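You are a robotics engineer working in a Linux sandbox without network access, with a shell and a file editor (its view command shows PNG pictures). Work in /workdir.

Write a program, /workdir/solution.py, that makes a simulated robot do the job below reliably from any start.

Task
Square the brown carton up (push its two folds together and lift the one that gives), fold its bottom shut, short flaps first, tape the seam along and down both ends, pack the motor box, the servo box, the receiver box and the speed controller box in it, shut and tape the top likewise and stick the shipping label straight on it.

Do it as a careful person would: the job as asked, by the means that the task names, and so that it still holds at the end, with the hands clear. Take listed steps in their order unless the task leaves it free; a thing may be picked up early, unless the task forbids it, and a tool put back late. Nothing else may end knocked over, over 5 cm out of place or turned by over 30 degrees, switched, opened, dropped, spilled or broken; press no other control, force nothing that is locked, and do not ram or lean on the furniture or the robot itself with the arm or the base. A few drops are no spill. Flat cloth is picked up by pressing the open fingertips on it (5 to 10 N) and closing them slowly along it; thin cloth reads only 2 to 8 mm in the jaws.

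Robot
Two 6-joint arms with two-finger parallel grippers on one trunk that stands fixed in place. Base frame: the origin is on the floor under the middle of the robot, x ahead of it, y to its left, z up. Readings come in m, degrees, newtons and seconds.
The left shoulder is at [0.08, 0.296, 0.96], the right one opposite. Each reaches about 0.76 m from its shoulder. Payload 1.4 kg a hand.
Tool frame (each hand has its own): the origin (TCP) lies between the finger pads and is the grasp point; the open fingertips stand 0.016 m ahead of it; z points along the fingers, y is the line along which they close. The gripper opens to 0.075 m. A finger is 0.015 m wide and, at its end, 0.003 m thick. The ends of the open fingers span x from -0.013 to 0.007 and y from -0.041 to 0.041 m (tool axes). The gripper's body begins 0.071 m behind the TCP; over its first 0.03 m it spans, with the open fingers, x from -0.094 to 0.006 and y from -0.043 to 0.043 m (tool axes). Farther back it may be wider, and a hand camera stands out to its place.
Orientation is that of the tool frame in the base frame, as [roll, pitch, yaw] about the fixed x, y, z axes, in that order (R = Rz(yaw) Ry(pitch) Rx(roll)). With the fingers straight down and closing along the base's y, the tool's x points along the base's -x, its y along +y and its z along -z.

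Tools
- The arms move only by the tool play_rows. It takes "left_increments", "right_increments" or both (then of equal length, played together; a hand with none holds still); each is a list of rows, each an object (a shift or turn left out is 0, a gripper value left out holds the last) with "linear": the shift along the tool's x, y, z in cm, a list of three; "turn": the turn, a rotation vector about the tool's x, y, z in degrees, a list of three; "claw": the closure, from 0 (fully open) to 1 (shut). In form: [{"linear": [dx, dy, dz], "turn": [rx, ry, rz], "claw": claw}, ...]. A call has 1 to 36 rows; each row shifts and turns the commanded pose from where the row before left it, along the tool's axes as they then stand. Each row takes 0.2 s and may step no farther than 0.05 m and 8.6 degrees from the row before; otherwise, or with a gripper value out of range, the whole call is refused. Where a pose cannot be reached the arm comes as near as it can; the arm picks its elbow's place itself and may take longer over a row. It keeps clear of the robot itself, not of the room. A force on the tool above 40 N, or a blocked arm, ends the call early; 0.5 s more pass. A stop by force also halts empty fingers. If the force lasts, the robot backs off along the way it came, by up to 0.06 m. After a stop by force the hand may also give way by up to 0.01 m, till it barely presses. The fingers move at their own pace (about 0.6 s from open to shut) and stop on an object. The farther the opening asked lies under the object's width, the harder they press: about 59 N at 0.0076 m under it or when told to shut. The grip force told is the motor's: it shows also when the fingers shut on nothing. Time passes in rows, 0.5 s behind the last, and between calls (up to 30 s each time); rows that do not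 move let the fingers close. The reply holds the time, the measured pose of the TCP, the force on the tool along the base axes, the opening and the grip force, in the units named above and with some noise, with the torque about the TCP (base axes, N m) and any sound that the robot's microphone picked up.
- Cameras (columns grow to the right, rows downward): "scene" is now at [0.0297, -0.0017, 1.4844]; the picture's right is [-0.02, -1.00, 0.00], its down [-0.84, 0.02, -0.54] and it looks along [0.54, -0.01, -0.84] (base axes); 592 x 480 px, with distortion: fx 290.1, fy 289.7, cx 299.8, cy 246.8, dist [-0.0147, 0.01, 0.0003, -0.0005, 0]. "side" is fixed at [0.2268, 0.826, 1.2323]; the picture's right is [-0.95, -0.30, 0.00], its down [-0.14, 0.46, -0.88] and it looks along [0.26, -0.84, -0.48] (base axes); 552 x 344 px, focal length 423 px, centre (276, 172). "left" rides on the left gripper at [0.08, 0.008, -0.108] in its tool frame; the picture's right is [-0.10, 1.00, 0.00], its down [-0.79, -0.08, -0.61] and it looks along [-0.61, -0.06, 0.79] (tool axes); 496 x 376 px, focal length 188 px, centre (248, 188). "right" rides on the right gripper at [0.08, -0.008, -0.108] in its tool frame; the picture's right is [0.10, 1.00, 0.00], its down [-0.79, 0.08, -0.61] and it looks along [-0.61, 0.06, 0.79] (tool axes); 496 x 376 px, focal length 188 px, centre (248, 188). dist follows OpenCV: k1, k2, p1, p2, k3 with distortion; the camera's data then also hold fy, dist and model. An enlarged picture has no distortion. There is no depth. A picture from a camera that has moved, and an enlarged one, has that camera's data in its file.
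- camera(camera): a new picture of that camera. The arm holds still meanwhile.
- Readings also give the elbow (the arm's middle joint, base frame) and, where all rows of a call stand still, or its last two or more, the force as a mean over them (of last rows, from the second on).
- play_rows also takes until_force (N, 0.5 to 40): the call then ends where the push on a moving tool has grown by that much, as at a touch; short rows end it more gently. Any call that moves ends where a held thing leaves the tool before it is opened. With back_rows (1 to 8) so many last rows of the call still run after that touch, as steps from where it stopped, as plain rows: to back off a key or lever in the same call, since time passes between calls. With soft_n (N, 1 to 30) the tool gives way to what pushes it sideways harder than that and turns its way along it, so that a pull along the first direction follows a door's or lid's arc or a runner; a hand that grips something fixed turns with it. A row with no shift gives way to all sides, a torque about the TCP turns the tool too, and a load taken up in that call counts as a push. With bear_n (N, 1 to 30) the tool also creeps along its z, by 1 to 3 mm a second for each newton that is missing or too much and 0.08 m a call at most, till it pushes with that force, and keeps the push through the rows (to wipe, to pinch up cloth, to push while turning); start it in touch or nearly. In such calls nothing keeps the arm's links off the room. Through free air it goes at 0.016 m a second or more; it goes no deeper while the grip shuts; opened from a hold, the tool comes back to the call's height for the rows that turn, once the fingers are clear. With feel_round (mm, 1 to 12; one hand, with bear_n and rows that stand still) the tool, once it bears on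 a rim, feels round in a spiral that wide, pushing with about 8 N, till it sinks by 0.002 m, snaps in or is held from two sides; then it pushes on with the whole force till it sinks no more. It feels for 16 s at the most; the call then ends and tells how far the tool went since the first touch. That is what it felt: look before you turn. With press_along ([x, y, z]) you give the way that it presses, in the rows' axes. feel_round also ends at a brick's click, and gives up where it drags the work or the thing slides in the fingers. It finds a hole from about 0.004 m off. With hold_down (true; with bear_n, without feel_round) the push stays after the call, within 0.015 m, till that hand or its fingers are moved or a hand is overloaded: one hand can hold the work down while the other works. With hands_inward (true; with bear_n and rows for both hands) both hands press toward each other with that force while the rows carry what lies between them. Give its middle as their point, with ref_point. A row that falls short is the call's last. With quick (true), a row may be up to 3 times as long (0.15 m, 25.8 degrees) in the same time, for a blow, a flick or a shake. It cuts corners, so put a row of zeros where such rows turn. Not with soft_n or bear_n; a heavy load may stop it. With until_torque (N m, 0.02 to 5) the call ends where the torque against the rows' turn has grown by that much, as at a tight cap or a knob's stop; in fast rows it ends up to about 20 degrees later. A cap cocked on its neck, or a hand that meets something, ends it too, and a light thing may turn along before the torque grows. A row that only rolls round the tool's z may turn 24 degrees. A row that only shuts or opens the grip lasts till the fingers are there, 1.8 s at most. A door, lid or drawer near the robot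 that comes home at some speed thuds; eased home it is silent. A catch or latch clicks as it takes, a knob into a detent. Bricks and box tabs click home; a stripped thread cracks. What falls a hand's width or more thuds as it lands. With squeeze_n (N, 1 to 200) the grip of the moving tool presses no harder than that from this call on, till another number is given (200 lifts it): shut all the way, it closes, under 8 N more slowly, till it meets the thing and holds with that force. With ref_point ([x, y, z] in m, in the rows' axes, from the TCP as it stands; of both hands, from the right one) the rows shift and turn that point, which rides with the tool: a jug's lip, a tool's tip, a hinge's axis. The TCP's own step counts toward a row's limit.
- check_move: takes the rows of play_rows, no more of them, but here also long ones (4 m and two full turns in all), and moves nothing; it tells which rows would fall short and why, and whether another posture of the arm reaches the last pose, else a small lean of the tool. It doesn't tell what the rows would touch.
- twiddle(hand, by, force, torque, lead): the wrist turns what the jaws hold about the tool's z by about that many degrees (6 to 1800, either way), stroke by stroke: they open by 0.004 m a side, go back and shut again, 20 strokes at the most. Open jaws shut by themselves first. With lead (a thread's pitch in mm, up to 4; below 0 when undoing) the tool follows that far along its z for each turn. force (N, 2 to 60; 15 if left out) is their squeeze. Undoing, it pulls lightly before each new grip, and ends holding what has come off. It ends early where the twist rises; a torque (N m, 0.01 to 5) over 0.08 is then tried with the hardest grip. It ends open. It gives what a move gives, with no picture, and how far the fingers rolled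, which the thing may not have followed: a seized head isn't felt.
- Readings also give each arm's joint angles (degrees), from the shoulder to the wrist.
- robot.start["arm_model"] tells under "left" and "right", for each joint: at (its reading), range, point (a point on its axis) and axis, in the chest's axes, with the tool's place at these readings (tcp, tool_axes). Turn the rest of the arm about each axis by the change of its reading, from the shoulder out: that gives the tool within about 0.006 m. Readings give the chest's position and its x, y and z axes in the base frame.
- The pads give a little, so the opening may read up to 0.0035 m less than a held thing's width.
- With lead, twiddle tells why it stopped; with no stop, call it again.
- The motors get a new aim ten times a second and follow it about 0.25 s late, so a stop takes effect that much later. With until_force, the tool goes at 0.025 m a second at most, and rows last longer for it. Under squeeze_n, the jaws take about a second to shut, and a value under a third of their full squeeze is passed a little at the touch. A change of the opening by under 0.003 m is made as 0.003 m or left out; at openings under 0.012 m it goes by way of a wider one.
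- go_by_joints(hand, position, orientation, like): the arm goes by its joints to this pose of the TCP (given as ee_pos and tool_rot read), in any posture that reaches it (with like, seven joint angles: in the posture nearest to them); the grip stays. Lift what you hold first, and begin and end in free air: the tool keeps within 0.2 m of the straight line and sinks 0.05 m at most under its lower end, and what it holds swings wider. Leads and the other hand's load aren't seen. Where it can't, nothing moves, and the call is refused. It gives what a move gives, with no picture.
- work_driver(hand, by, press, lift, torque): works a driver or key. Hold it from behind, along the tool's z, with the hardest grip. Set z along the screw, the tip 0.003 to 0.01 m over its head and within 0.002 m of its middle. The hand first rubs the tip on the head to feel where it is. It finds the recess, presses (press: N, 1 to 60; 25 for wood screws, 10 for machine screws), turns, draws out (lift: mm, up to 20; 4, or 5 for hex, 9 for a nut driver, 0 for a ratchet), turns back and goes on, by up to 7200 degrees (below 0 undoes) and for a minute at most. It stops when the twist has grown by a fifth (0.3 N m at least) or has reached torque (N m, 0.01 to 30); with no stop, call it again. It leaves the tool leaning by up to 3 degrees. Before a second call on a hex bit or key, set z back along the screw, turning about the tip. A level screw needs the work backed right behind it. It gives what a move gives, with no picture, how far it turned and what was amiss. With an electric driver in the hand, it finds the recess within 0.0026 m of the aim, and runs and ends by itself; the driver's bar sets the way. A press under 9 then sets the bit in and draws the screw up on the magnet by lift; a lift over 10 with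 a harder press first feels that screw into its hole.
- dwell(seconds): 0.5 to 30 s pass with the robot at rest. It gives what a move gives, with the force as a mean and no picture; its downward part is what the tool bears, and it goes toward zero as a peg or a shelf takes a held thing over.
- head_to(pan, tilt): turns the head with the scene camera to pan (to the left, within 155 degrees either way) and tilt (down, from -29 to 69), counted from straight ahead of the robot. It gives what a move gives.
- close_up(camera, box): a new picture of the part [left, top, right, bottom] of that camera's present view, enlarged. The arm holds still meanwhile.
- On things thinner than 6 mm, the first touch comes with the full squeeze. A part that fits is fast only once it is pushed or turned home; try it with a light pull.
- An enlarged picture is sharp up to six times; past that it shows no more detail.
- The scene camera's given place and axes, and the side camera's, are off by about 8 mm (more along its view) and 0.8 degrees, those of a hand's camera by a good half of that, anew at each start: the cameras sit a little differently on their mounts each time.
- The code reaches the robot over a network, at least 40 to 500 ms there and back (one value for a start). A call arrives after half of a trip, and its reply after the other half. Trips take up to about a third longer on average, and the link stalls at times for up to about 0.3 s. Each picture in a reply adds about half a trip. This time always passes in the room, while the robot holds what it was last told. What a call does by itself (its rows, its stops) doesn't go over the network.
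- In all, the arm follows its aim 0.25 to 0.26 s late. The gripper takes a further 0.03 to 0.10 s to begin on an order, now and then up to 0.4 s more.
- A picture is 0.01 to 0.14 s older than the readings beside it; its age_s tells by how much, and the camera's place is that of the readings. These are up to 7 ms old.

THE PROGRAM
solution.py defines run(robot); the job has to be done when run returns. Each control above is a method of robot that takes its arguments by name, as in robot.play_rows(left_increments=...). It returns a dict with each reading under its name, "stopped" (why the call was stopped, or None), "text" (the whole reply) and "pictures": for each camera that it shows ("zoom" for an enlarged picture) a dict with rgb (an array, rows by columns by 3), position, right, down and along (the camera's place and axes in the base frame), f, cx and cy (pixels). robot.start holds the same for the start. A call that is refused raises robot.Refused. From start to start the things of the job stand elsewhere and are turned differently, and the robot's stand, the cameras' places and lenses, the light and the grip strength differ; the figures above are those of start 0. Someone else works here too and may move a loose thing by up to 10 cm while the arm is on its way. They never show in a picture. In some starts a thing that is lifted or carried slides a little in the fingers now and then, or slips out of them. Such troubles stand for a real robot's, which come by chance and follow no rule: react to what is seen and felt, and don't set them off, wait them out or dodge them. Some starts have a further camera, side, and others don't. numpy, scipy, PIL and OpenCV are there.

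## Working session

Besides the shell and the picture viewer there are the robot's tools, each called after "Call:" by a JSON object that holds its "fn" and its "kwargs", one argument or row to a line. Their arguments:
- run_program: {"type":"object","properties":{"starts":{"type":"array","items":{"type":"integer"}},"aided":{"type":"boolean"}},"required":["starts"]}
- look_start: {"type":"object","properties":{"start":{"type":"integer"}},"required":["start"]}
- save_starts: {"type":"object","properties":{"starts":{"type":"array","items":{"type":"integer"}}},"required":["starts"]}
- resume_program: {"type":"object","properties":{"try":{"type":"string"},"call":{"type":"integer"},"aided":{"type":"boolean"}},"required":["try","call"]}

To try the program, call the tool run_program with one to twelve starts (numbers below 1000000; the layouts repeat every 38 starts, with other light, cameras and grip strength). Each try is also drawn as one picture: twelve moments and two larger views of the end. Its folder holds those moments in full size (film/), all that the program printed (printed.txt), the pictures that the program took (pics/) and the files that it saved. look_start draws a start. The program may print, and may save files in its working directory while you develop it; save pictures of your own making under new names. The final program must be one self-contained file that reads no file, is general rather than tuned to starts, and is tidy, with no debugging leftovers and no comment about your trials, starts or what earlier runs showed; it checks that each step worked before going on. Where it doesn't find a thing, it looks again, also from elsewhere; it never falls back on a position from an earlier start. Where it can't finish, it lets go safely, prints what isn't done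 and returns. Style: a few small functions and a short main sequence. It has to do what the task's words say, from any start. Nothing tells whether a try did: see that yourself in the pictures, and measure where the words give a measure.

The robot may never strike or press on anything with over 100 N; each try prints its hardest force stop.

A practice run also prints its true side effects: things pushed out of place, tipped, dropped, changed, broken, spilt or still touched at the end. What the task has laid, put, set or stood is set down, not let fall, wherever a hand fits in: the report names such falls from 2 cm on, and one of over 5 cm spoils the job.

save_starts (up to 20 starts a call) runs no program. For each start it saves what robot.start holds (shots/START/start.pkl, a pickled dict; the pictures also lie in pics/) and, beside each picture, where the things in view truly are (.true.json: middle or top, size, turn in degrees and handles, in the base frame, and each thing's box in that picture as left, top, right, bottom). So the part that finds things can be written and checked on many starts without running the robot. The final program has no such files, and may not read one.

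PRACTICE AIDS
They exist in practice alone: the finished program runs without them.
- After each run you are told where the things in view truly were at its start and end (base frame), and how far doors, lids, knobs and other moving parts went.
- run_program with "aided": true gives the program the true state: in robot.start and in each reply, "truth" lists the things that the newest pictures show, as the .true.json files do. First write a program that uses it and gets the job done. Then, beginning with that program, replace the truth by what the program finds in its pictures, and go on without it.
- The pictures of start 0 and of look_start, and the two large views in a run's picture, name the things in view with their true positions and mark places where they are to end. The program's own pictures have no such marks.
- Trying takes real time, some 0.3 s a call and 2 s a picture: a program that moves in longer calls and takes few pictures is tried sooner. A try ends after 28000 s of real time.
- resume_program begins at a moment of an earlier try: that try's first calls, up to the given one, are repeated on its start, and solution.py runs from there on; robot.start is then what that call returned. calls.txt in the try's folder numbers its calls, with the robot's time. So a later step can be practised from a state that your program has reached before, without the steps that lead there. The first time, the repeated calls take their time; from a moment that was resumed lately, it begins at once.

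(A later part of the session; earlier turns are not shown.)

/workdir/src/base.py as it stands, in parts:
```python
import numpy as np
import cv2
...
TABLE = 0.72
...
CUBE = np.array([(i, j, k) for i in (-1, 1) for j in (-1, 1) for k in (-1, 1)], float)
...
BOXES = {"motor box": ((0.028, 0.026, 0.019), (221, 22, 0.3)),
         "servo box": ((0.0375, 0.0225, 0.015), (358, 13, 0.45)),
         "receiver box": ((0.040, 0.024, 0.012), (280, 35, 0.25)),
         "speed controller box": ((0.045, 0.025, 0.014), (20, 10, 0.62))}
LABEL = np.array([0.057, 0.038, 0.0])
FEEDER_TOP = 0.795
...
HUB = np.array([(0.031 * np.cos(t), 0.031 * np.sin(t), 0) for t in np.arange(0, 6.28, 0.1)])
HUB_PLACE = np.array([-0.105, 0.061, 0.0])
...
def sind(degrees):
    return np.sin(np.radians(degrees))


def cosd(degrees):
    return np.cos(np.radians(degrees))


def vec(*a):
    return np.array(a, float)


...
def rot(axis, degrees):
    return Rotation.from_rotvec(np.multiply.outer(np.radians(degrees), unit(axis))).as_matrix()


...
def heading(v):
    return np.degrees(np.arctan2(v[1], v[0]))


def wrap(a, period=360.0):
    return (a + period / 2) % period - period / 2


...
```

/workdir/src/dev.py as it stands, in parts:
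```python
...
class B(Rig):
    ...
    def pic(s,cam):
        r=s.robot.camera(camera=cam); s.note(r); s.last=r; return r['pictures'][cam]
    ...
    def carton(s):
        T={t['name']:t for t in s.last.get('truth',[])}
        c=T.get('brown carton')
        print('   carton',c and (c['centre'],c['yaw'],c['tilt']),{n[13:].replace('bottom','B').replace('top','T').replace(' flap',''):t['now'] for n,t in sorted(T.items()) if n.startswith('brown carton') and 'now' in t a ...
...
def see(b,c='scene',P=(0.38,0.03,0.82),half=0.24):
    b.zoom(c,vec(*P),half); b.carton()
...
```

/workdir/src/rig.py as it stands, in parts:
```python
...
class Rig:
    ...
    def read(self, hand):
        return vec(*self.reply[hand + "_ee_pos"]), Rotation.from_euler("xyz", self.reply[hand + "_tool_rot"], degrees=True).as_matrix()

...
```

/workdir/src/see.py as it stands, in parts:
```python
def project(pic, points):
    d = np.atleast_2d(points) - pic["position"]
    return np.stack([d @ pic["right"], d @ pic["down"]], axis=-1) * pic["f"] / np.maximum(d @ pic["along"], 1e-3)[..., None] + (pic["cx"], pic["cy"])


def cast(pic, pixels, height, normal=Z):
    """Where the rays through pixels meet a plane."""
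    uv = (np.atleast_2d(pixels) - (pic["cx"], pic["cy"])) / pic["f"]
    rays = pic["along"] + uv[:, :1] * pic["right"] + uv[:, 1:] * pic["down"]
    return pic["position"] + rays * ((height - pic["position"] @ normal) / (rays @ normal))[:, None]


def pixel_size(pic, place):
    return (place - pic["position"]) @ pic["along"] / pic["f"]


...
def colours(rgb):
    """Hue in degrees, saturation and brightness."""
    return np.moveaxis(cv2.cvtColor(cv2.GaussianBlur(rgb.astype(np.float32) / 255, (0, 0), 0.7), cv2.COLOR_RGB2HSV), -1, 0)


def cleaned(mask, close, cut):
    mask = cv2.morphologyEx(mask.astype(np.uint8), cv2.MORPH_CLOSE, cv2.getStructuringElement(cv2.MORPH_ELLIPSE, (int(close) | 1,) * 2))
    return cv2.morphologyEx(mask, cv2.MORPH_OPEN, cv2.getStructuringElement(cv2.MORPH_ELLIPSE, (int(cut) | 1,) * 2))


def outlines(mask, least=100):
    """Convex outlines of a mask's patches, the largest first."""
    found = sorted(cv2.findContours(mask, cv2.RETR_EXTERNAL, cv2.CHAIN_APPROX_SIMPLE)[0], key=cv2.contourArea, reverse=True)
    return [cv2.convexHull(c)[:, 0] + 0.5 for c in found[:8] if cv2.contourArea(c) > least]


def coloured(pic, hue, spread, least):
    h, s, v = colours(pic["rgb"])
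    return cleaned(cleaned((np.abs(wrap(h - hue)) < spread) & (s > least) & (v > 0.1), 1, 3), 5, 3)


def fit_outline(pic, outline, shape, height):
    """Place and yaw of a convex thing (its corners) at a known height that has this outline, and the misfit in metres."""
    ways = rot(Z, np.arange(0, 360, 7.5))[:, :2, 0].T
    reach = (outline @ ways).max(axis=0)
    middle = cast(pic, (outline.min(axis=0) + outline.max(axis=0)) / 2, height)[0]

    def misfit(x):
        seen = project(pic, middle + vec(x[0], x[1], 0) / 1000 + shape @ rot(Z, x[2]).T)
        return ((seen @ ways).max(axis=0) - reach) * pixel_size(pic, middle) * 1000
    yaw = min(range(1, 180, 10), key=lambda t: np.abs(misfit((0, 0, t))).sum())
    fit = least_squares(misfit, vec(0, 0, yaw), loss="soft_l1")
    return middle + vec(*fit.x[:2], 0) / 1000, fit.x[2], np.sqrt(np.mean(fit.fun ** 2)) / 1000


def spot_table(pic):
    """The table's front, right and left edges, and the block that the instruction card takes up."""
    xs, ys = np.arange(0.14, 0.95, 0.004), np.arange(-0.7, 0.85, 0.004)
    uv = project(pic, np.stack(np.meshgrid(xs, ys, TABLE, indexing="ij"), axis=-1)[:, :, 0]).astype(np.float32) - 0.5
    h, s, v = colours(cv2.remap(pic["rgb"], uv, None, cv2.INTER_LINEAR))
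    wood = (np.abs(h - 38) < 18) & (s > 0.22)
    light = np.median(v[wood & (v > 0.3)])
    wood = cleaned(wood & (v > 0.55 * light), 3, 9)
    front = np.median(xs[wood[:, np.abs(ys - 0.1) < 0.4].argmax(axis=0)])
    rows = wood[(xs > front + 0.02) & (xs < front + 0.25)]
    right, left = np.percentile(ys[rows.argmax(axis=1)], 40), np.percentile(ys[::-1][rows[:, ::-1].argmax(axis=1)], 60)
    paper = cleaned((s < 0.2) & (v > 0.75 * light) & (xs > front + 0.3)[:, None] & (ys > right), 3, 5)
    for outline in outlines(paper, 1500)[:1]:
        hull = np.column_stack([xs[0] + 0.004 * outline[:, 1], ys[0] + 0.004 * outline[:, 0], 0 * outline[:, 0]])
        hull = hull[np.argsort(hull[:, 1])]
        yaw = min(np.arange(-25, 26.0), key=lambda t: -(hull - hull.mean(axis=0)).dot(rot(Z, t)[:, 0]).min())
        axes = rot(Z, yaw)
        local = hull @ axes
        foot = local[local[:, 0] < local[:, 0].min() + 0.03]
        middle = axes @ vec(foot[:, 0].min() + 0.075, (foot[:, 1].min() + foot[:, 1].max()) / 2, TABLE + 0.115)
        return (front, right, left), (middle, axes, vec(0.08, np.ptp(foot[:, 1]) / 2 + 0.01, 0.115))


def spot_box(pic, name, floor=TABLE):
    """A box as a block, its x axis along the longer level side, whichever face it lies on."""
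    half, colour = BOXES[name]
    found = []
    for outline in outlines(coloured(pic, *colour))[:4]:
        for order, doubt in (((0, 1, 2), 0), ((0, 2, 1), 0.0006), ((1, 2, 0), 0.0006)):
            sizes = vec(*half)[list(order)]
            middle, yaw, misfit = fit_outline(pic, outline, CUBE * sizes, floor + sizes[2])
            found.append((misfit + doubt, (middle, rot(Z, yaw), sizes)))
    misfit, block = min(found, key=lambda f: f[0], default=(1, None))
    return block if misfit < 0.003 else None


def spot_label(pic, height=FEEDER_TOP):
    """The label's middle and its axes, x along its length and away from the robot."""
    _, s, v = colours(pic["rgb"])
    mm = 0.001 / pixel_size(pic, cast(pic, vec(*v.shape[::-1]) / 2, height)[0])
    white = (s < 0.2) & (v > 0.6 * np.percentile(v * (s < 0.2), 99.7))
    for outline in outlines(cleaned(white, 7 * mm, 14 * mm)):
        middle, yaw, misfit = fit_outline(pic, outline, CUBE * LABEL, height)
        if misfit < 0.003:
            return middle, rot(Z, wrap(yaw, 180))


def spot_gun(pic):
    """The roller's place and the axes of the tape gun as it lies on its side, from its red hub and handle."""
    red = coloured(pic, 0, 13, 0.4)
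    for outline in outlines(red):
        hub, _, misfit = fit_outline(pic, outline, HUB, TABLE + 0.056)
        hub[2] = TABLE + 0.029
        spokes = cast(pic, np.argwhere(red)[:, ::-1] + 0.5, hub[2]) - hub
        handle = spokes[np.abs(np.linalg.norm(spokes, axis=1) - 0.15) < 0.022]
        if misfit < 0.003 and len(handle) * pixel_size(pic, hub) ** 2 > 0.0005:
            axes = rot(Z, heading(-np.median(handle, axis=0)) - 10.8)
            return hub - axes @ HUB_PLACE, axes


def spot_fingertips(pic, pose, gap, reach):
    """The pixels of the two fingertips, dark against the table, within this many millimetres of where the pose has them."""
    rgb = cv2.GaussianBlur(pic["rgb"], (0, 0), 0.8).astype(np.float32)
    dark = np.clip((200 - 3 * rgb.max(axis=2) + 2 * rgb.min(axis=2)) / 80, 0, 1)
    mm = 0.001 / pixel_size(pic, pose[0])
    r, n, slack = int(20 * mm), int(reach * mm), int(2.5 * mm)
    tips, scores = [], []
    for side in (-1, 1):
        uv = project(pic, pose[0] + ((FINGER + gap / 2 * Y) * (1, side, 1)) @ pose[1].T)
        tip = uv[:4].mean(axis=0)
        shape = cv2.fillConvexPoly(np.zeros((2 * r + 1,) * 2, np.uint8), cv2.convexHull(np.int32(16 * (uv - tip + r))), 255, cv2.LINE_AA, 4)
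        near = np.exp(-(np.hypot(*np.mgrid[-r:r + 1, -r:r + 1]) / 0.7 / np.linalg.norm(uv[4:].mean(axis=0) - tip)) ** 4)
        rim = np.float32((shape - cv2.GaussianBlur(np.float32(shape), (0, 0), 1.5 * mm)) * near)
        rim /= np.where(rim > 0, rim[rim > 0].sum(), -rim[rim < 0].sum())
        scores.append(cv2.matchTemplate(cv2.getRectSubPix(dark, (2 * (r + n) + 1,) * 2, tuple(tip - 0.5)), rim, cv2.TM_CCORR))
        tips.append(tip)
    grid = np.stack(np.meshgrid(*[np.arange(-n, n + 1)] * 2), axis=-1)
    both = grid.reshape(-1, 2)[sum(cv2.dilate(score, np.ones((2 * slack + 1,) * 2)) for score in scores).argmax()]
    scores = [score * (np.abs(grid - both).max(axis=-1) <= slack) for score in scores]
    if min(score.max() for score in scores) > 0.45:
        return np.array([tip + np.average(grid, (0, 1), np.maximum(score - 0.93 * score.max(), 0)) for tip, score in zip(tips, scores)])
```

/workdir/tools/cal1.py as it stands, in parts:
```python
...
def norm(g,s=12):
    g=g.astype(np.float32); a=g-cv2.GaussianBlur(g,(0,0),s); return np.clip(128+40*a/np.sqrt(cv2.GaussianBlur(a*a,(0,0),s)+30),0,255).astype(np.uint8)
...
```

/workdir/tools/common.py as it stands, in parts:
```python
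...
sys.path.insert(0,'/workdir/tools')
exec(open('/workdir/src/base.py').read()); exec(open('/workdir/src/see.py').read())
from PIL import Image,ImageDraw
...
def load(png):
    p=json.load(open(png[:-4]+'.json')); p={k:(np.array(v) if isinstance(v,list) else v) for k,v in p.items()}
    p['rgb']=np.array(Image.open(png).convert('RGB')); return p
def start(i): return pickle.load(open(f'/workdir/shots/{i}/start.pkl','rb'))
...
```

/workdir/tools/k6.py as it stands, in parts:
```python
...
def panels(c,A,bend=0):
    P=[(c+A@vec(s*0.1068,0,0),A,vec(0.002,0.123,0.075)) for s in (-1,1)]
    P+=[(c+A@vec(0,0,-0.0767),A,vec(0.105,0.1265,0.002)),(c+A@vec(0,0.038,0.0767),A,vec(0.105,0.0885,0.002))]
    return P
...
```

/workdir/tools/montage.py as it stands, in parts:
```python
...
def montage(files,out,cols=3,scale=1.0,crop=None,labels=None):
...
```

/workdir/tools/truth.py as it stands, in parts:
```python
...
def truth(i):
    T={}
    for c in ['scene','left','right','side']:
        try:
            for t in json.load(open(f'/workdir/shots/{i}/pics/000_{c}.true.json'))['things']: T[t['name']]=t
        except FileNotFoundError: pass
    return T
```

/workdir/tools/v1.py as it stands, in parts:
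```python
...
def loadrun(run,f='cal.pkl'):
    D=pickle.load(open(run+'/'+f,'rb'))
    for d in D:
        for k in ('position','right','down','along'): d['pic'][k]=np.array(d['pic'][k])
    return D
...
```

View /workdir/v/b.png

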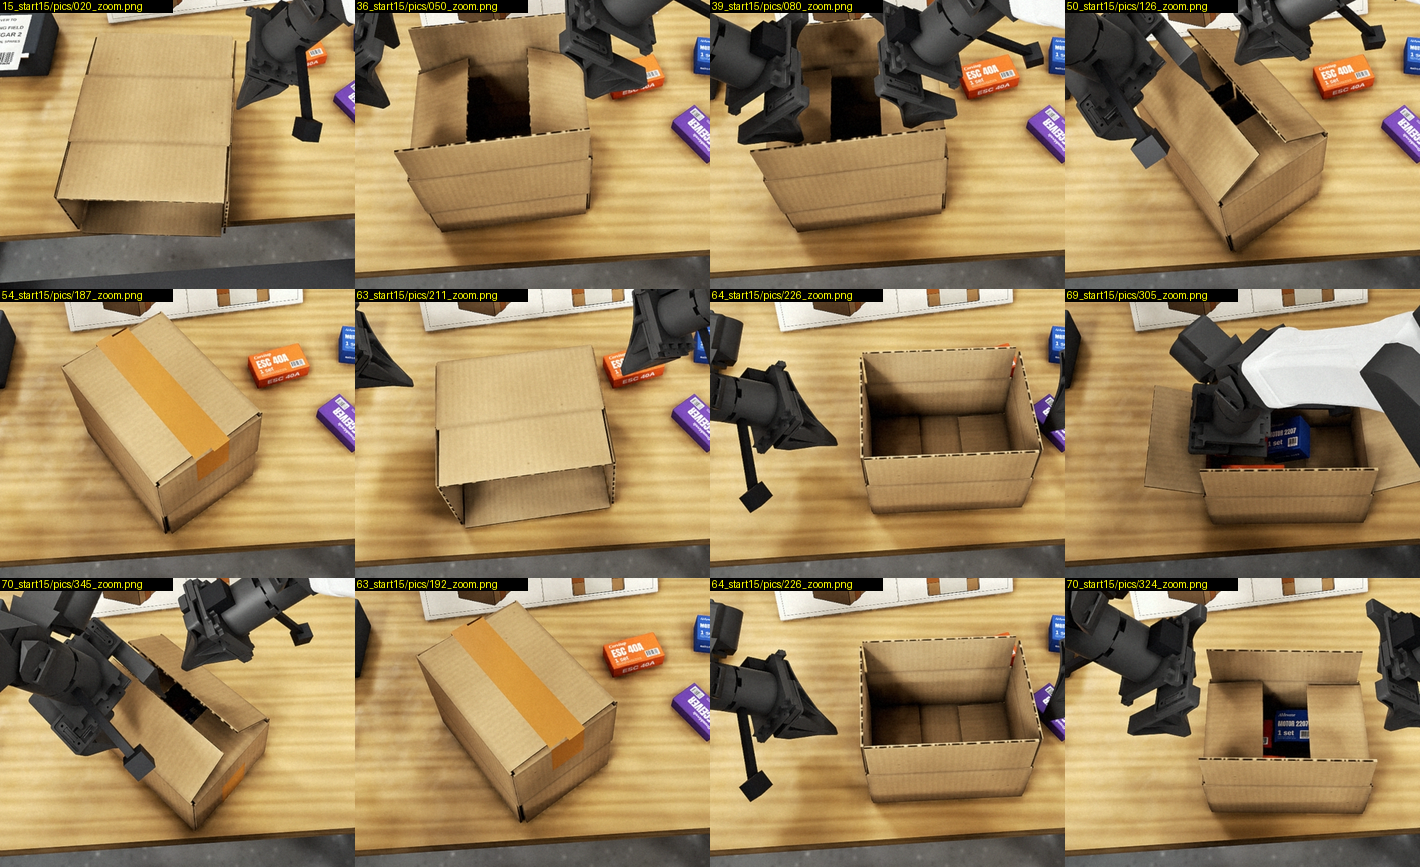

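```bash
cd /workdir; python3 - <<'E'
s=open('src/see.py').read()
a=s.index('def outlines('); b=s.index('def spot_table(')
s=s[:a]+'''def outlines(mask, least=100):
    """The outlines of a mask's patches, the largest first."""
    found = sorted(cv2.findContours(mask, cv2.RETR_EXTERNAL, cv2.CHAIN_APPROX_NONE)[0], key=cv2.contourArea, reverse=True)
    return [c[::1 + len(c) // 200, 0] + 0.5 for c in found[:5] if cv2.contourArea(c) > least]


def coloured(pic, hue, spread, least):
    h, s, v = colours(pic["rgb"])
    return cleaned(cleaned((np.abs(wrap(h - hue)) < spread) & (s > least) & (v > 0.1), 1, 3), 5, 3)


def fit_outline(pic, outline, shape, height):
    """Place and yaw of a convex thing (its corners) at a known height, and the share of it that fits this outline."""
    middle = cast(pic, (outline.min(axis=0) + outline.max(axis=0)) / 2, height)[0]
    mm = 0.001 / pixel_size(pic, middle)

    def hull(x):
        seen = project(pic, middle + vec(x[0], x[1], 0) / 1000 + shape @ rot(Z, x[2]).T)
        seen = seen[cv2.convexHull(np.float32(seen), returnPoints=False)[:, 0]]
        return seen, np.roll(seen, -1, axis=0) - seen

    def misfit(x):
        corners, sides = hull(x)
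        normals = sides[:, ::-1] * (1, -1) / np.linalg.norm(sides, axis=1)[:, None]
        return ((outline @ normals.T - (corners * normals).sum(axis=1)).max(axis=1) + 0.5) / mm
    first = min(range(1, 180, 10), key=lambda yaw: np.abs(misfit((0, 0, yaw))).sum())
    fits = [least_squares(misfit, least_squares(misfit, vec(0, 0, yaw), loss="soft_l1", max_nfev=15).x, loss="cauchy", max_nfev=15) for yaw in (first, first + 90)]
    fit = min(fits, key=lambda f: f.cost)
    covered = cv2.arcLength(np.float32(outline), True) / np.linalg.norm(hull(fit.x)[1], axis=1).sum()
    return middle + vec(*fit.x[:2], 0) / 1000, fit.x[2], np.mean(1 / (1 + (fit.fun / 1.5) ** 2)) * min(covered, 1)


'''+s[b:]
a=s.index('def spot_box('); b=s.index('def spot_fingertips(')
s=s[:a]+'''def spot_box(pic, name, floor=TABLE):
    """A box as a block, its x axis along the longer level side, whichever face it lies on."""
    half, colour = BOXES[name]
    found = [(0.5, None)]
    for outline in outlines(coloured(pic, *colour)):
        for order, doubt in (((0, 1, 2), 0), ((0, 2, 1), 0.1), ((1, 2, 0), 0.1)):
            sizes = vec(*half)[list(order)]
            middle, yaw, share = fit_outline(pic, outline, CUBE * sizes, floor + sizes[2])
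            found.append((share - doubt, (middle, rot(Z, yaw), sizes)))
            if share > 0.8:
                break
    return max(found, key=lambda f: f[0])[1]


def spot_label(pic, height=FEEDER_TOP):
    """The label's middle and its axes, x along its length and away from the robot."""
    _, s, v = colours(pic["rgb"])
    mm = 0.001 / pixel_size(pic, cast(pic, vec(*v.shape[::-1]) / 2, height)[0])
    white = (s < 0.2) & (v > 0.6 * np.percentile(v * (s < 0.2), 99.7))
    for outline in outlines(cleaned(white, 3 * mm, 1), 3000 * mm * mm):
        middle, yaw, share = fit_outline(pic, outline, CUBE * LABEL, height)
        if share > 0.55:
            return middle, rot(Z, wrap(yaw, 180))


def spot_gun(pic):
    """The roller's place and the axes of the tape gun as it lies on its side, from its red hub and handle."""
    red = coloured(pic, 0, 13, 0.4)
    for outline in outlines(red):
        hub, _, share = fit_outline(pic, outline, HUB, TABLE + 0.056)
        hub[2] = TABLE + 0.029
        spokes = cast(pic, np.argwhere(red)[:, ::-1] + 0.5, hub[2]) - hub
        handle = spokes[np.abs(np.linalg.norm(spokes, axis=1) - 0.15) < 0.022]
        if share > 0.6 and len(handle) * pixel_size(pic, hub) ** 2 > 0.0005:
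            axes = rot(Z, heading(-np.median(handle, axis=0)) - 10.8)
            return hub - axes @ HUB_PLACE, axes


'''+s[b:]
open('src/see.py','w').write(s)
E
cat > tools/v2.py <<'E'
exec(open('/workdir/tools/v1.py').read().rsplit("if __name__",1)[0])
import time
_f=fit_outline
def fit_outline(*a):
    r=_f(*a); S.append(round(r[2],2)); return r
for run in sorted(glob.glob('runs/072_*')):
    D=loadrun(run); T={t['name']:t for d in D for t in d['truth']}; T.update(truth(int(run.split('start')[1])))
    S=[]; l=spot_label(D[1]['pic']); t=T['shipping label']; print('  label',l and (l[0]-t['centre'],heading(l[1][:,0])-t['yaw']-90),S)
    S=[]; g=spot_gun(D[1]['pic']); t=T.get('red tape gun'); print('  gun',g and (g[0]-g[1]@vec(0.1415,-0.0505,0)-(t['centre'] if t else 0),heading(g[1][:,0])-(t['yaw'] if t else 0)),S)
    for n in BOXES:
        S=[]; t0=time.time(); b=spot_box(D[3]['pic'],n); print('  ',n,b and ((b[0]-T[n]['centre']),wrap(heading(b[1][:,0])-T[n]['yaw'],180).round(1),b[2]),S,round(time.time()-t0,2))
E
python3 tools/v2.py 2>&1 | sed 's/np.float64//g; s/array//g'
```

```text
  label (([-0.0081, -0.0104,  0.    ]), (0.055690361319250314)) [(0.84)]
  gun None [(0.1), (0.31)]
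   motor box (([-0.0028, -0.0067,  0.    ]), (-0.2), ([0.028, 0.026, 0.019])) [(0.56), (0.44), (0.51), (0.07), (0.23), (0.15), (0.1), (0.11), (0.11)] 0.21
   servo box (([-0.0044, -0.0063,  0.    ]), (1.7), ([0.0375, 0.0225, 0.015 ])) [(0.6), (0.67), (0.28)] 0.07
   receiver box (([-0.0057, -0.0066,  0.    ]), (4.7), ([0.04 , 0.024, 0.012])) [(0.51), (0.39), (0.32)] 0.08
   speed controller box None [(0.36), (0.3), (0.16), (0.22), (0.22), (0.24)] 0.17
  label (([-0.0144, -0.0118,  0.    ]), (0.3874033402561139)) [(0.23), (0.8)]
  gun None [(0.09), (0.33)]
   motor box (([-0.0017,  0.003 ,  0.    ]), (89.9), ([0.028, 0.026, 0.019])) [(0.66), (0.39), (0.39), (0.09), (0.11), (0.11)] 0.13
   servo box None [(0.49), (0.4), (0.35)] 0.08
   receiver box None [(0.41), (0.59), (0.34)] 0.08
   speed controller box None [(0.44), (0.29), (0.21), (0.29), (0.39), (0.33), (0.24), (0.22), (0.27)] 0.25
  label (([ 0.0058, -0.0001,  0.    ]), (-0.7705314620328636)) [(0.67)]
  gun None [(0.09), (0.29)]
   motor box (([-0.0036, -0.0024,  0.    ]), (-3.3), ([0.028, 0.026, 0.019])) [(0.65), (0.69), (0.56)] 0.05
   servo box (([-0.006 , -0.0003,  0.    ]), (-4.0), ([0.0375, 0.0225, 0.015 ])) [(0.57), (0.59), (0.36)] 0.07
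   receiver box (([-0.0036, -0.0003,  0.    ]), (-0.6), ([0.04 , 0.024, 0.012])) [(0.68), (0.37), (0.3)] 0.07
   speed controller box (([-0.0049, -0.002 ,  0.    ]), (1.4), ([0.045, 0.025, 0.014])) [(0.52), (0.31), (0.25), (0.41), (0.42), (0.2), (0.14), (0.14), (0.16)] 0.21
  label (([0.005 , 0.0054, 0.    ]), (0.9401519955724496)) [(0.65)]
  gun None [(0.1), (0.28)]
   motor box (([0.009 , 0.0023, 0.    ]), (0.6), ([0.028, 0.026, 0.019])) [(0.72), (0.81)] 0.04
   servo box (([0.0096, 0.0028, 0.    ]), (-0.7), ([0.0375, 0.0225, 0.015 ])) [(0.66), (0.38), (0.37)] 0.07
   receiver box (([0.0008, 0.0084, 0.012 ]), (0.0), ([0.04 , 0.012, 0.024])) [(0.5), (0.6), (0.19)] 0.07
   speed controller box (([0.0065, 0.0028, 0.    ]), (0.3), ([0.045, 0.025, 0.014])) [(0.58), (0.35), (0.34), (0.41), (0.41), (0.28), (0.31), (0.29), (0.17)] 0.21
```

```bash
cd /workdir; cat > tools/v3.py <<'E'
exec(open('/workdir/tools/v1.py').read().rsplit("if __name__",1)[0])
ims=[]
def over(pic,o,shape,h):
    m,y,sh=fit_outline(pic,o,shape,h); uv=project(pic,m+shape@rot(Z,y).T); c=o.mean(0).astype(int); r=60
    im=cv2.resize(cv2.getRectSubPix(pic['rgb'],(2*r,2*r),(c[0]-0.5,c[1]-0.5)),None,fx=3,fy=3,interpolation=cv2.INTER_CUBIC)
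    for p in o: cv2.circle(im,tuple(np.int32((p-c+r)*3)),1,(0,255,0))
    cv2.polylines(im,[cv2.convexHull(np.int32((uv-c+r)*3))],True,(0,0,255)); ims.append(Image.fromarray(im))
for run in sorted(glob.glob('runs/072_*'))[:2]:
    D=loadrun(run); pic=D[3]['pic']
    for n,(half,col) in BOXES.items(): over(pic,outlines(coloured(pic,*col))[0],CUBE*half,TABLE+half[2])
    pic=D[1]['pic']; over(pic,outlines(coloured(pic,0,13,.4))[1],HUB,TABLE+.056)
montage(ims,'v/b.png',5,0.8)
E
python3 tools/v3.py
```

```text
(no output)
```

View /workdir/v/b.png

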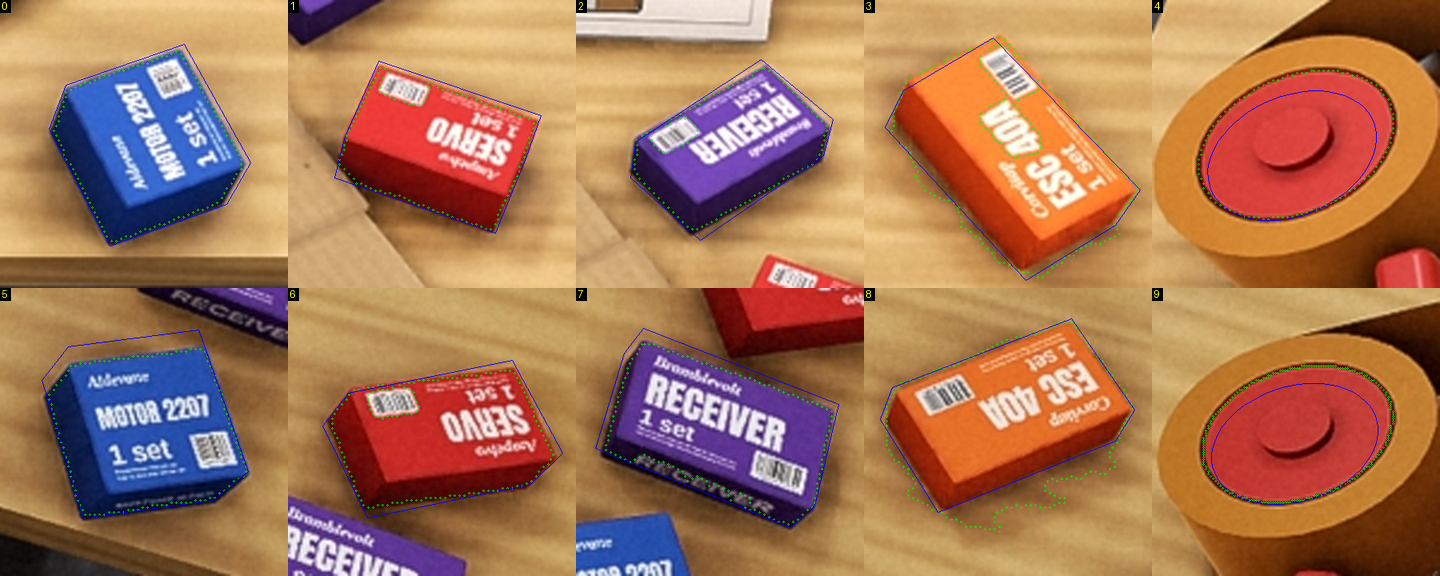

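```bash
cd /workdir; cat > tools/v4.py <<'E'
exec(open('/workdir/tools/common.py').read())
def gains(rgb):
    h,s,v=colours(rgb); wood=(np.abs(h-38)<18)&(s>0.3)&(v>0.35)
    return np.median(rgb[wood]/rgb[wood].sum(1,keepdims=True),axis=0),wood.mean()
out={c:[] for c in ('scene','left','right')}
for i in range(38):
    s=start(i); T=truth(i)
    for c in out:
        pic=s['pictures'][c]; pic={k:(np.array(v) if isinstance(v,list) else v) for k,v in pic.items()}
        g,share=gains(pic['rgb']); col=cv2.cvtColor(np.float32(g)[None,None],cv2.COLOR_RGB2HSV)[0,0]
        row=[col[0],col[1],share]
        rgb=np.clip(pic['rgb']*(vec(0.45,0.355,0.195)/g),0,255)
        for im in (pic['rgb'],rgb):
          h,sa,v=colours(im)
          for n in ('speed controller box','servo box'):
            r=[np.nan]*2
            if n in T:
                u,w=project(pic,vec(*T[n]['centre'])+0.014*Z)[0]; k=int(0.03/pixel_size(pic,vec(*T[n]['centre'])))
                if k<u<h.shape[1]-k and k<w<h.shape[0]-k and k>0:
                    sl=np.s_[int(w-k):int(w+k),int(u-k):int(u+k)]; m=(sa[sl]>0.65)&(np.abs(wrap(h[sl]-10))<22)&(v[sl]>0.5)
                    if m.mean()>0.2: r=[np.median(wrap(h[sl][m])),np.median(sa[sl][m])]
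            row+=r
        out[c].append(row)
for c,L in out.items(): print(c); print(np.nanpercentile(L,[0,10,50,90,100],axis=0).round(2))
E
python3 tools/v4.py 2>&1 | grep -v Warn
```

```text
scene
[[34.12  0.36  0.08 21.    0.68 -0.46  0.71 23.47  0.71  3.85  0.69]
 [35.63  0.39  0.09 23.92  0.71  0.92  0.71 25.23  0.72  4.28  0.73]
 [37.84  0.44  0.14 25.59  0.73  2.13  0.74 27.35  0.76  6.69  0.75]
 [41.45  0.49  0.18 28.04  0.77  4.69  0.77 29.82  0.8   9.91  0.8 ]
 [45.57  0.52  0.2  29.93  0.78  5.99  0.81 30.86  0.81 14.07  0.83]]
left
[[33.5   0.34  0.08 14.64  0.73 -0.49  0.72 14.87  0.74  4.24  0.71]
 [35.44  0.37  0.21 15.11  0.73  0.95  0.72 15.85  0.76  4.41  0.75]
 [38.57  0.42  0.36 16.67  0.81  2.22  0.75 18.56  0.81  6.07  0.78]
 [42.28  0.49  0.51 28.77  0.91  3.95  0.8  29.33  0.91  9.57  0.85]
 [43.38  0.5   0.54 29.04  0.94  5.15  0.93 30.13  0.95 12.91  0.93]]
right
[[29.69  0.35  0.14 20.5   0.68 -0.53  0.69 24.79  0.72  3.59  0.71]
 [36.17  0.4   0.17 21.82  0.7   0.76  0.72 25.17  0.72  4.48  0.75]
 [38.16  0.44  0.22 27.3   0.74  1.85  0.74 27.88  0.76  5.51  0.78]
 [40.8   0.48  0.46 30.4   0.76  3.28  0.76 30.48  0.79  8.47  0.8 ]
 [43.28  0.51  0.52 31.19  0.78  3.67  0.78 30.56  0.81  9.28  0.82]]
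```

```bash
cd /workdir; python3 - <<'E'
s=open('src/see.py').read()
a=s.index('def outlines('); b=s.index('def spot_table(')
s=s[:a]+'''def outlines(mask, least):
    """Convex outlines of a mask's patches of at least so many pixels, the largest first."""
    found = sorted(cv2.findContours(mask, cv2.RETR_EXTERNAL, cv2.CHAIN_APPROX_SIMPLE)[0], key=cv2.contourArea, reverse=True)
    return [cv2.convexHull(c)[:, 0] + 0.5 for c in found[:5] if cv2.contourArea(c) > least]


def coloured(pic, hue, spread, least):
    h, s, v = colours(pic["rgb"])
    return cleaned(cleaned((np.abs(wrap(h - hue)) < spread) & (s > least) & (v > 0.1), 1, 3), 5, 3)


class Edges:
    """A picture's edges by direction, to which things made of flat panels (middle and two half sides) are fitted."""

    def __init__(self, pic, place):
        self.pic, mm = pic, 0.001 / pixel_size(pic, place)
        logs = np.log(cv2.GaussianBlur(pic["rgb"].astype(np.float32), (0, 0), max(0.8 * mm, 0.7)) + 15)
        logs = logs @ np.float32([(0, -2, 1.5), (1, 0, -1.5), (0, 2, 0)]) * mm
        logs[..., 1] -= logs[..., 0] * 0
        down, right = np.gradient(logs - cv2.GaussianBlur(logs, (0, 0), 3 * mm), axis=(0, 1))
        a, b = (down * down - right * right).sum(axis=2), (2 * down * right).sum(axis=2)
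        power = [np.maximum(a * cosd(2 * t) - b * sind(2 * t), 0) for t in range(0, 180, 15)]
        sharp = [np.float32(np.where(pic.get("hidden", 0), 0, p / (p + E0 ** 2) - G0)) for p in power]
        self.maps = [np.array([cv2.GaussianBlur(m, (0, 0), blur * mm) for m in sharp]) for blur in (3.5, 1.8, 0.8)]

    def samples(self, panels, step=0.01):
        """Points on the panels' visible edges, and the piece of edge that each stands for."""
        middles, u, v = np.moveaxis(panels, 1, 0)
        starts, sides = np.concatenate([middles - u - v, middles - u + v] + [middles - u - v, middles + u - v]), 2 * np.concatenate([u, u, v, v])
        counts = np.ceil(np.linalg.norm(sides, axis=1) / step - 1e-6).astype(int)
        pieces = np.repeat(sides / counts[:, None], counts, axis=0)
        points = np.repeat(starts, counts, axis=0) + pieces * np.concatenate([np.arange(n) + 0.5 for n in counts])[:, None]
        normals, rays = np.cross(u, v), self.pic["position"] - points
        rays /= np.linalg.norm(rays, axis=1)[:, None]
        depth = ((middles * normals).sum(axis=1) - points @ normals.T) / (rays @ normals.T + 1e-12)
        inside = [np.abs(points @ w.T + depth * (rays @ w.T) - (middles * w).sum(axis=1)) < (w * w).sum(axis=1) for w in (u, v)]
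        seen = ~((depth > 0.0015) & inside[0] & inside[1]).any(axis=1)
        return points[seen], pieces[seen]

    def support(self, points, pieces, level, shifts=np.zeros((1, 3))):
        """The length of edge that the picture bears out, less what it does not, for each shift."""
        run = project(self.pic, points + pieces) - project(self.pic, points)
        way = np.rint(np.degrees(np.arctan2(run[:, 1], run[:, 0])) / 15).astype(int) % 12
        u, v = np.moveaxis(project(self.pic, points + shifts[:, None]).astype(int), -1, 0)
        maps = self.maps[level]
        inside = (u >= 0) & (u < maps.shape[2]) & (v >= 0) & (v < maps.shape[1])
        return (maps[way, v * inside, u * inside] * inside) @ np.linalg.norm(run, axis=1) * pixel_size(self.pic, points[0])

    def slide(self, shape, x, reach, step, yaws, level):
        """Poses near x (place, yaw, further values) with their support, the best first."""
        line = np.arange(-int(reach / step), int(reach / step) + 1) * step
        shifts = np.stack(np.meshgrid(line, line, 0), axis=-1).reshape(-1, 3)
        found = []
        for yaw in yaws:
            turned = np.r_[x[:2], x[2] + yaw, x[3:]]
            scores = self.support(*self.samples(shape(turned), (0.02, 0.01, 0.006)[level]), level, shifts)
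            found.append((scores.max(), np.r_[x[:2] + shifts[scores.argmax(), :2], turned[2:]]))
        return sorted(found, key=lambda f: -f[0])

    def fit(self, shape, x, reach, turn, free=()):
        """The values that fit shape(x) best, and the share of its edges that is borne out. free: index and trial values."""
        grain = 0.006 / np.degrees(1) ** -1 / np.linalg.norm(np.ptp(self.samples(shape(x))[0], axis=0)) * 2
        found = []
        for _, x in self.slide(shape, x, reach, 0.005, np.arange(-turn, turn + grain, grain), 0)[:3]:
            for level, step in ((1, 0.0025), (1, 0.0015), (2, 0.0007)):
                for index, values in free:
                    trials = [np.r_[x[:index], value, x[index + 1:]] for value in values if level == 1 or abs(value - x[index]) < 6]
                    x = max(trials, key=lambda t: self.support(*self.samples(shape(t)), level))
                score, x = self.slide(shape, x, 3.1 * step, step, np.linspace(-1, 1, 7) * grain * step / 0.0025, level)[0]
            found.append((score, x))
        score, x = max(found, key=lambda f: f[0])
        return x, score / np.linalg.norm(self.samples(shape(x))[1], axis=1).sum()


def faces(middle, axes, half):
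    """A block's six panels."""
    sides = (axes * half).T
    return np.array([(middle + k * sides[i], sides[i - 1], sides[i - 2]) for i in range(3) for k in (-1, 1)])


'''+s[b:]
open('src/see.py','w').write(s)
E
cat > src/carton.py <<'E'


def carton_axes(yaw, roll):
    """Columns: along the seam, toward the bottom end, and across. Roll 0 lies with the bottom end to the seam's left."""
    return rot(Z, yaw) @ rot(X, roll)


def carton_panels(x, roll):
    """The four walls, the four bottom flaps and the four top flaps, long ones first, for place, yaw, shear and flap angles."""
    s, u, w = carton_axes(x[2], roll).T
    d = sind(x[3]) * w - cosd(x[3]) * s
    middle = vec(x[0], x[1], TABLE + {90: 0.1265, 270: 0.0525}.get(roll, 0.0035 + 0.075 * sind(x[3])))
    sides = [(k * 0.075 * d, s, 0.105, k * w, 0.0505) for k in (-1, 1)] + [(k * 0.105 * s, d, 0.075, k * np.cross(u, d), 0.047) for k in (-1, 1)]
    walls = [(middle + m + 0.00175 * out, half * t, high * u) for m, t, half, out, high in sides]
    flaps = []
    for (end, (m, t, half, out, high)), angle in zip(itertools.product((1, -1), sides), x[4:]):
        leaf = 0.0378 * (end * u * cosd(angle) - out * sind(angle))
        flaps.append((middle + m + 0.00175 * out + end * high * u + leaf, (half - 0.003) * t, leaf))
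    return np.array(walls + flaps)
E
sed -i 's/^import numpy as np/import itertools\n\nimport numpy as np/' src/base.py
cat >> tools/common.py <<'E'
exec(open('/workdir/src/carton.py').read())
E0=0.02; G0=0.15
def draw(E,panels,scale=1):
    im=cv2.resize(E.pic['rgb'],None,fx=scale,fy=scale); P,_=E.samples(panels,0.004)
    for u,v in project(E.pic,P)*scale: cv2.circle(im,(int(u),int(v)),1,(0,255,0),-1)
    return Image.fromarray(im)
E
cat > tools/v5.py <<'E'
exec(open('/workdir/tools/v1.py').read().rsplit("if __name__",1)[0])
import time
ims=[]
for run in sorted(glob.glob('runs/072_*')):
    D=loadrun(run); T={t['name']:t for d in D for t in d['truth']}; pic=D[2]['pic']; t0=time.time()
    E=Edges(pic,vec(0.45,0.1,0.72)); sh=lambda x:carton_panels(x,0)
    x,share=E.fit(sh,np.r_[0.45,0.1,90,2,np.zeros(8)],0.16,180); c=T['brown carton']
    print(x[:3],share,vec(*c['centre'])+0.075*rot(Z,c['yaw'])@X,c['yaw']+180,time.time()-t0)
    ims+=[Image.fromarray(np.uint8(255*np.clip(E.maps[2].max(0)+G0,0,1))),draw(E,sh(x))]
montage(ims,'v/b.png',4,0.6)
E
python3 tools/v5.py
```

```text
[  0.5136   0.0225 120.3044] 0.4324172773351574 [0.5195 0.03   0.722 ] 120.0 10.39272689819336
[ 0.4681  0.2019 90.0672] 0.41526964913732034 [0.475 0.21  0.722] 90.0 8.760563611984253
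[ 0.3668  0.0539 85.6672] 0.43182326683046823 [0.3678 0.0522 0.722 ] 86.0 9.047694683074951
[ 0.3696  0.0699 87.836 ] 0.4378461344001936 [0.3601 0.0661 0.722 ] 87.0 8.950363397598267
```

View /workdir/v/b.png

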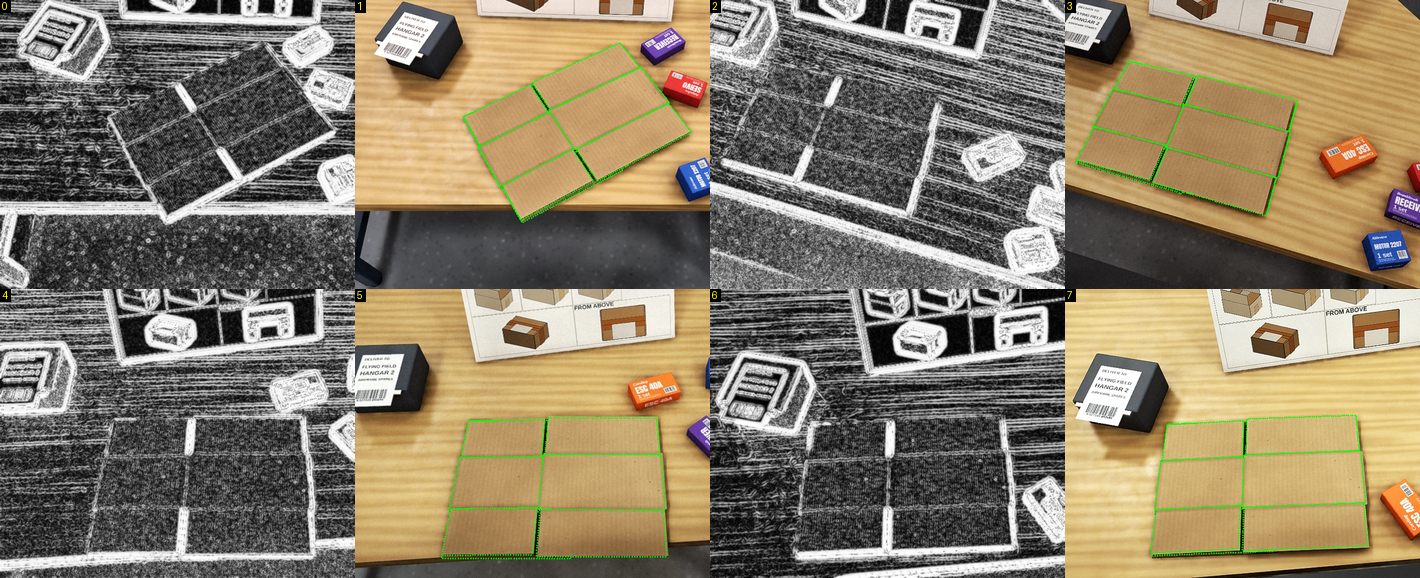

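```bash
cd /workdir; cat tools/cal7.py | head -30; grep -n "def anch" -A8 tools/cal*.py | head -24; grep -n "^PRI\|^RV" tools/cal*.py; timeout 500 python3 - <<'E' 2>&1 | sed 's/np.float64//g'
s=open('/workdir/tools/common.py').read()
exec(open('/workdir/src/base.py').read())
exec(open('/workdir/src/vision0.py').read())
import pickle
D=pickle.load(open('/workdir/runs/072_start1/cal.pkl','rb'))
for d in D[:9]: print(d['tag'],d['pic']['rgb'].shape,d['pic']['f'],d['pic'].keys())
E
```

```text
src=open('/workdir/tools/cal5.py').read().split("if __name__")[0]; exec(src)
runs=sorted(glob.glob('runs/072_*')); DD=[loadrun(r) for r in runs]
OO=[observe(D) for D in DD]
def grav(h,q):
    def U(q):
        (e,_),(k,_),(w,_),(p,R)=links(h,q)
        return 9.8*(0.6*(p+R@vec(-0.035,0,-0.1))[2]+0.45*w[2]+0.5*k[2]+1.0*(k+e)[2]/2+1.0*e[2]*0.7)
    return np.array([(U(q+0.1*np.eye(6)[i])-U(q-0.1*np.eye(6)[i]))/np.radians(0.2) for i in range(6)])
for O in OO:
    prev={}
    for o in O:
        o['g']=grav(o['h'],o['q']); o['dir']=np.sign(o['q']-prev.get(o['h'],vec(-85,0,95,80,90,0))); prev[o['h']]=o['q']
AN=[]
for D in DD:
    A=[]
    for d in D[2:4]:
        for t in d['truth']:
            if t['name'] in BOXES and d['tag']=='R':
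                half,col=BOXES[t['name']]; F=sorted([fit_block(d['pic'],o,vec(*half)) for o in blobs(d['pic'],*col,scale=1)[:4]],key=lambda f:f[2]); A.append((d['pic'],project(d['pic'],F[0][0])[0],vec(*t['centre'])))
    for d in D[1:5]:
        for t in d['truth']:
            b=t.get('box')
            if t['name']=='shipping label' and d['tag']=='L' and b:
                P=np.array(t['centre'])+CUBE*t['size']/2@rot(Z,t['yaw']).T; A.append((d['pic'],vec(b[0]+b[2],b[1]+b[3])/2+project(d['pic'],t['centre'])[0]-(project(d['pic'],P).min(0)+project(d['pic'],P).max(0))/2,vec(*t['centre'])))
    AN.append(A)
def anch(x,A): return np.array([(cast(placed(p,RV(x[:3]),p['position']+x[3:6]/1000),uv,c[2])[0]-c)[:2]*1000 for p,uv,c in A])
from scipy.linalg import block_diag
def glob_fit(feat,nf,sig,use=True):
    def res(v,detail=False):
        off,w=v[:3]/1000,v[3:3+nf]; r=[w/sig]; det=[]
tools/cal7.py:26:def anch(x,A): return np.array([(cast(placed(p,RV(x[:3]),p['position']+x[3:6]/1000),uv,c[2])[0]-c)[:2]*1000 for p,uv,c in A])
tools/cal7.py-27-from scipy.linalg import block_diag
tools/cal7.py-28-def glob_fit(feat,nf,sig,use=True):
tools/cal7.py-29-    def res(v,detail=False):
tools/cal7.py-30-        off,w=v[:3]/1000,v[3:3+nf]; r=[w/sig]; det=[]
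tools/cal7.py-31-        for i,(O,A) in enumerate(zip(OO,AN)):
tools/cal7.py-32-            x=v[3+nf+18*i:][:18]; e=resid(x,O,off=off,extra=lambda o:feat(w,o)); r+=[e.ravel()/0.7,x/PRI,anch(x,A).ravel()/0.8*use]; det.append((x,e,anch(x,A)))
tools/cal7.py-33-        return det if detail else np.concatenate(r)
tools/cal7.py-34-    s=least_squares(res,np.zeros(3+nf+18*len(OO)),loss='soft_l1',max_nfev=12); v=s.x; print('off',v[:3].round(2),'w',v[3:3+nf].round(3),'cost',s.cost.round(1))
tools/cal5.py:45:PRI=vec(.5,.5,.5,6,6,6,*[2]*12)
all (480, 592, 3) 242.2 dict_keys(['position', 'right', 'down', 'along', 'f', 'cx', 'cy', 'fy', 'dist', 'model', 'age_s', 'rgb'])
L (483, 592, 3) 950.7 dict_keys(['position', 'right', 'down', 'along', 'f', 'cx', 'cy', 'age_s', 'rgb'])
M (483, 592, 3) 785.2 dict_keys(['position', 'right', 'down', 'along', 'f', 'cx', 'cy', 'age_s', 'rgb'])
R (483, 592, 3) 864.2 dict_keys(['position', 'right', 'down', 'along', 'f', 'cx', 'cy', 'age_s', 'rgb'])
card (483, 592, 3) 816.9 dict_keys(['position', 'right', 'down', 'along', 'f', 'cx', 'cy', 'age_s', 'rgb'])
tip left (483, 592, 3) 1987.9 dict_keys(['position', 'right', 'down', 'along', 'f', 'cx', 'cy', 'age_s', 'rgb'])
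tip left (483, 592, 3) 1975.2 dict_keys(['position', 'right', 'down', 'along', 'f', 'cx', 'cy', 'age_s', 'rgb'])
own left (376, 496, 3) 583.8 dict_keys(['position', 'right', 'down', 'along', 'f', 'cx', 'cy', 'age_s', 'rgb'])
view left (376, 496, 3) 188.3 dict_keys(['position', 'right', 'down', 'along', 'f', 'cx', 'cy', 'age_s', 'rgb'])
```

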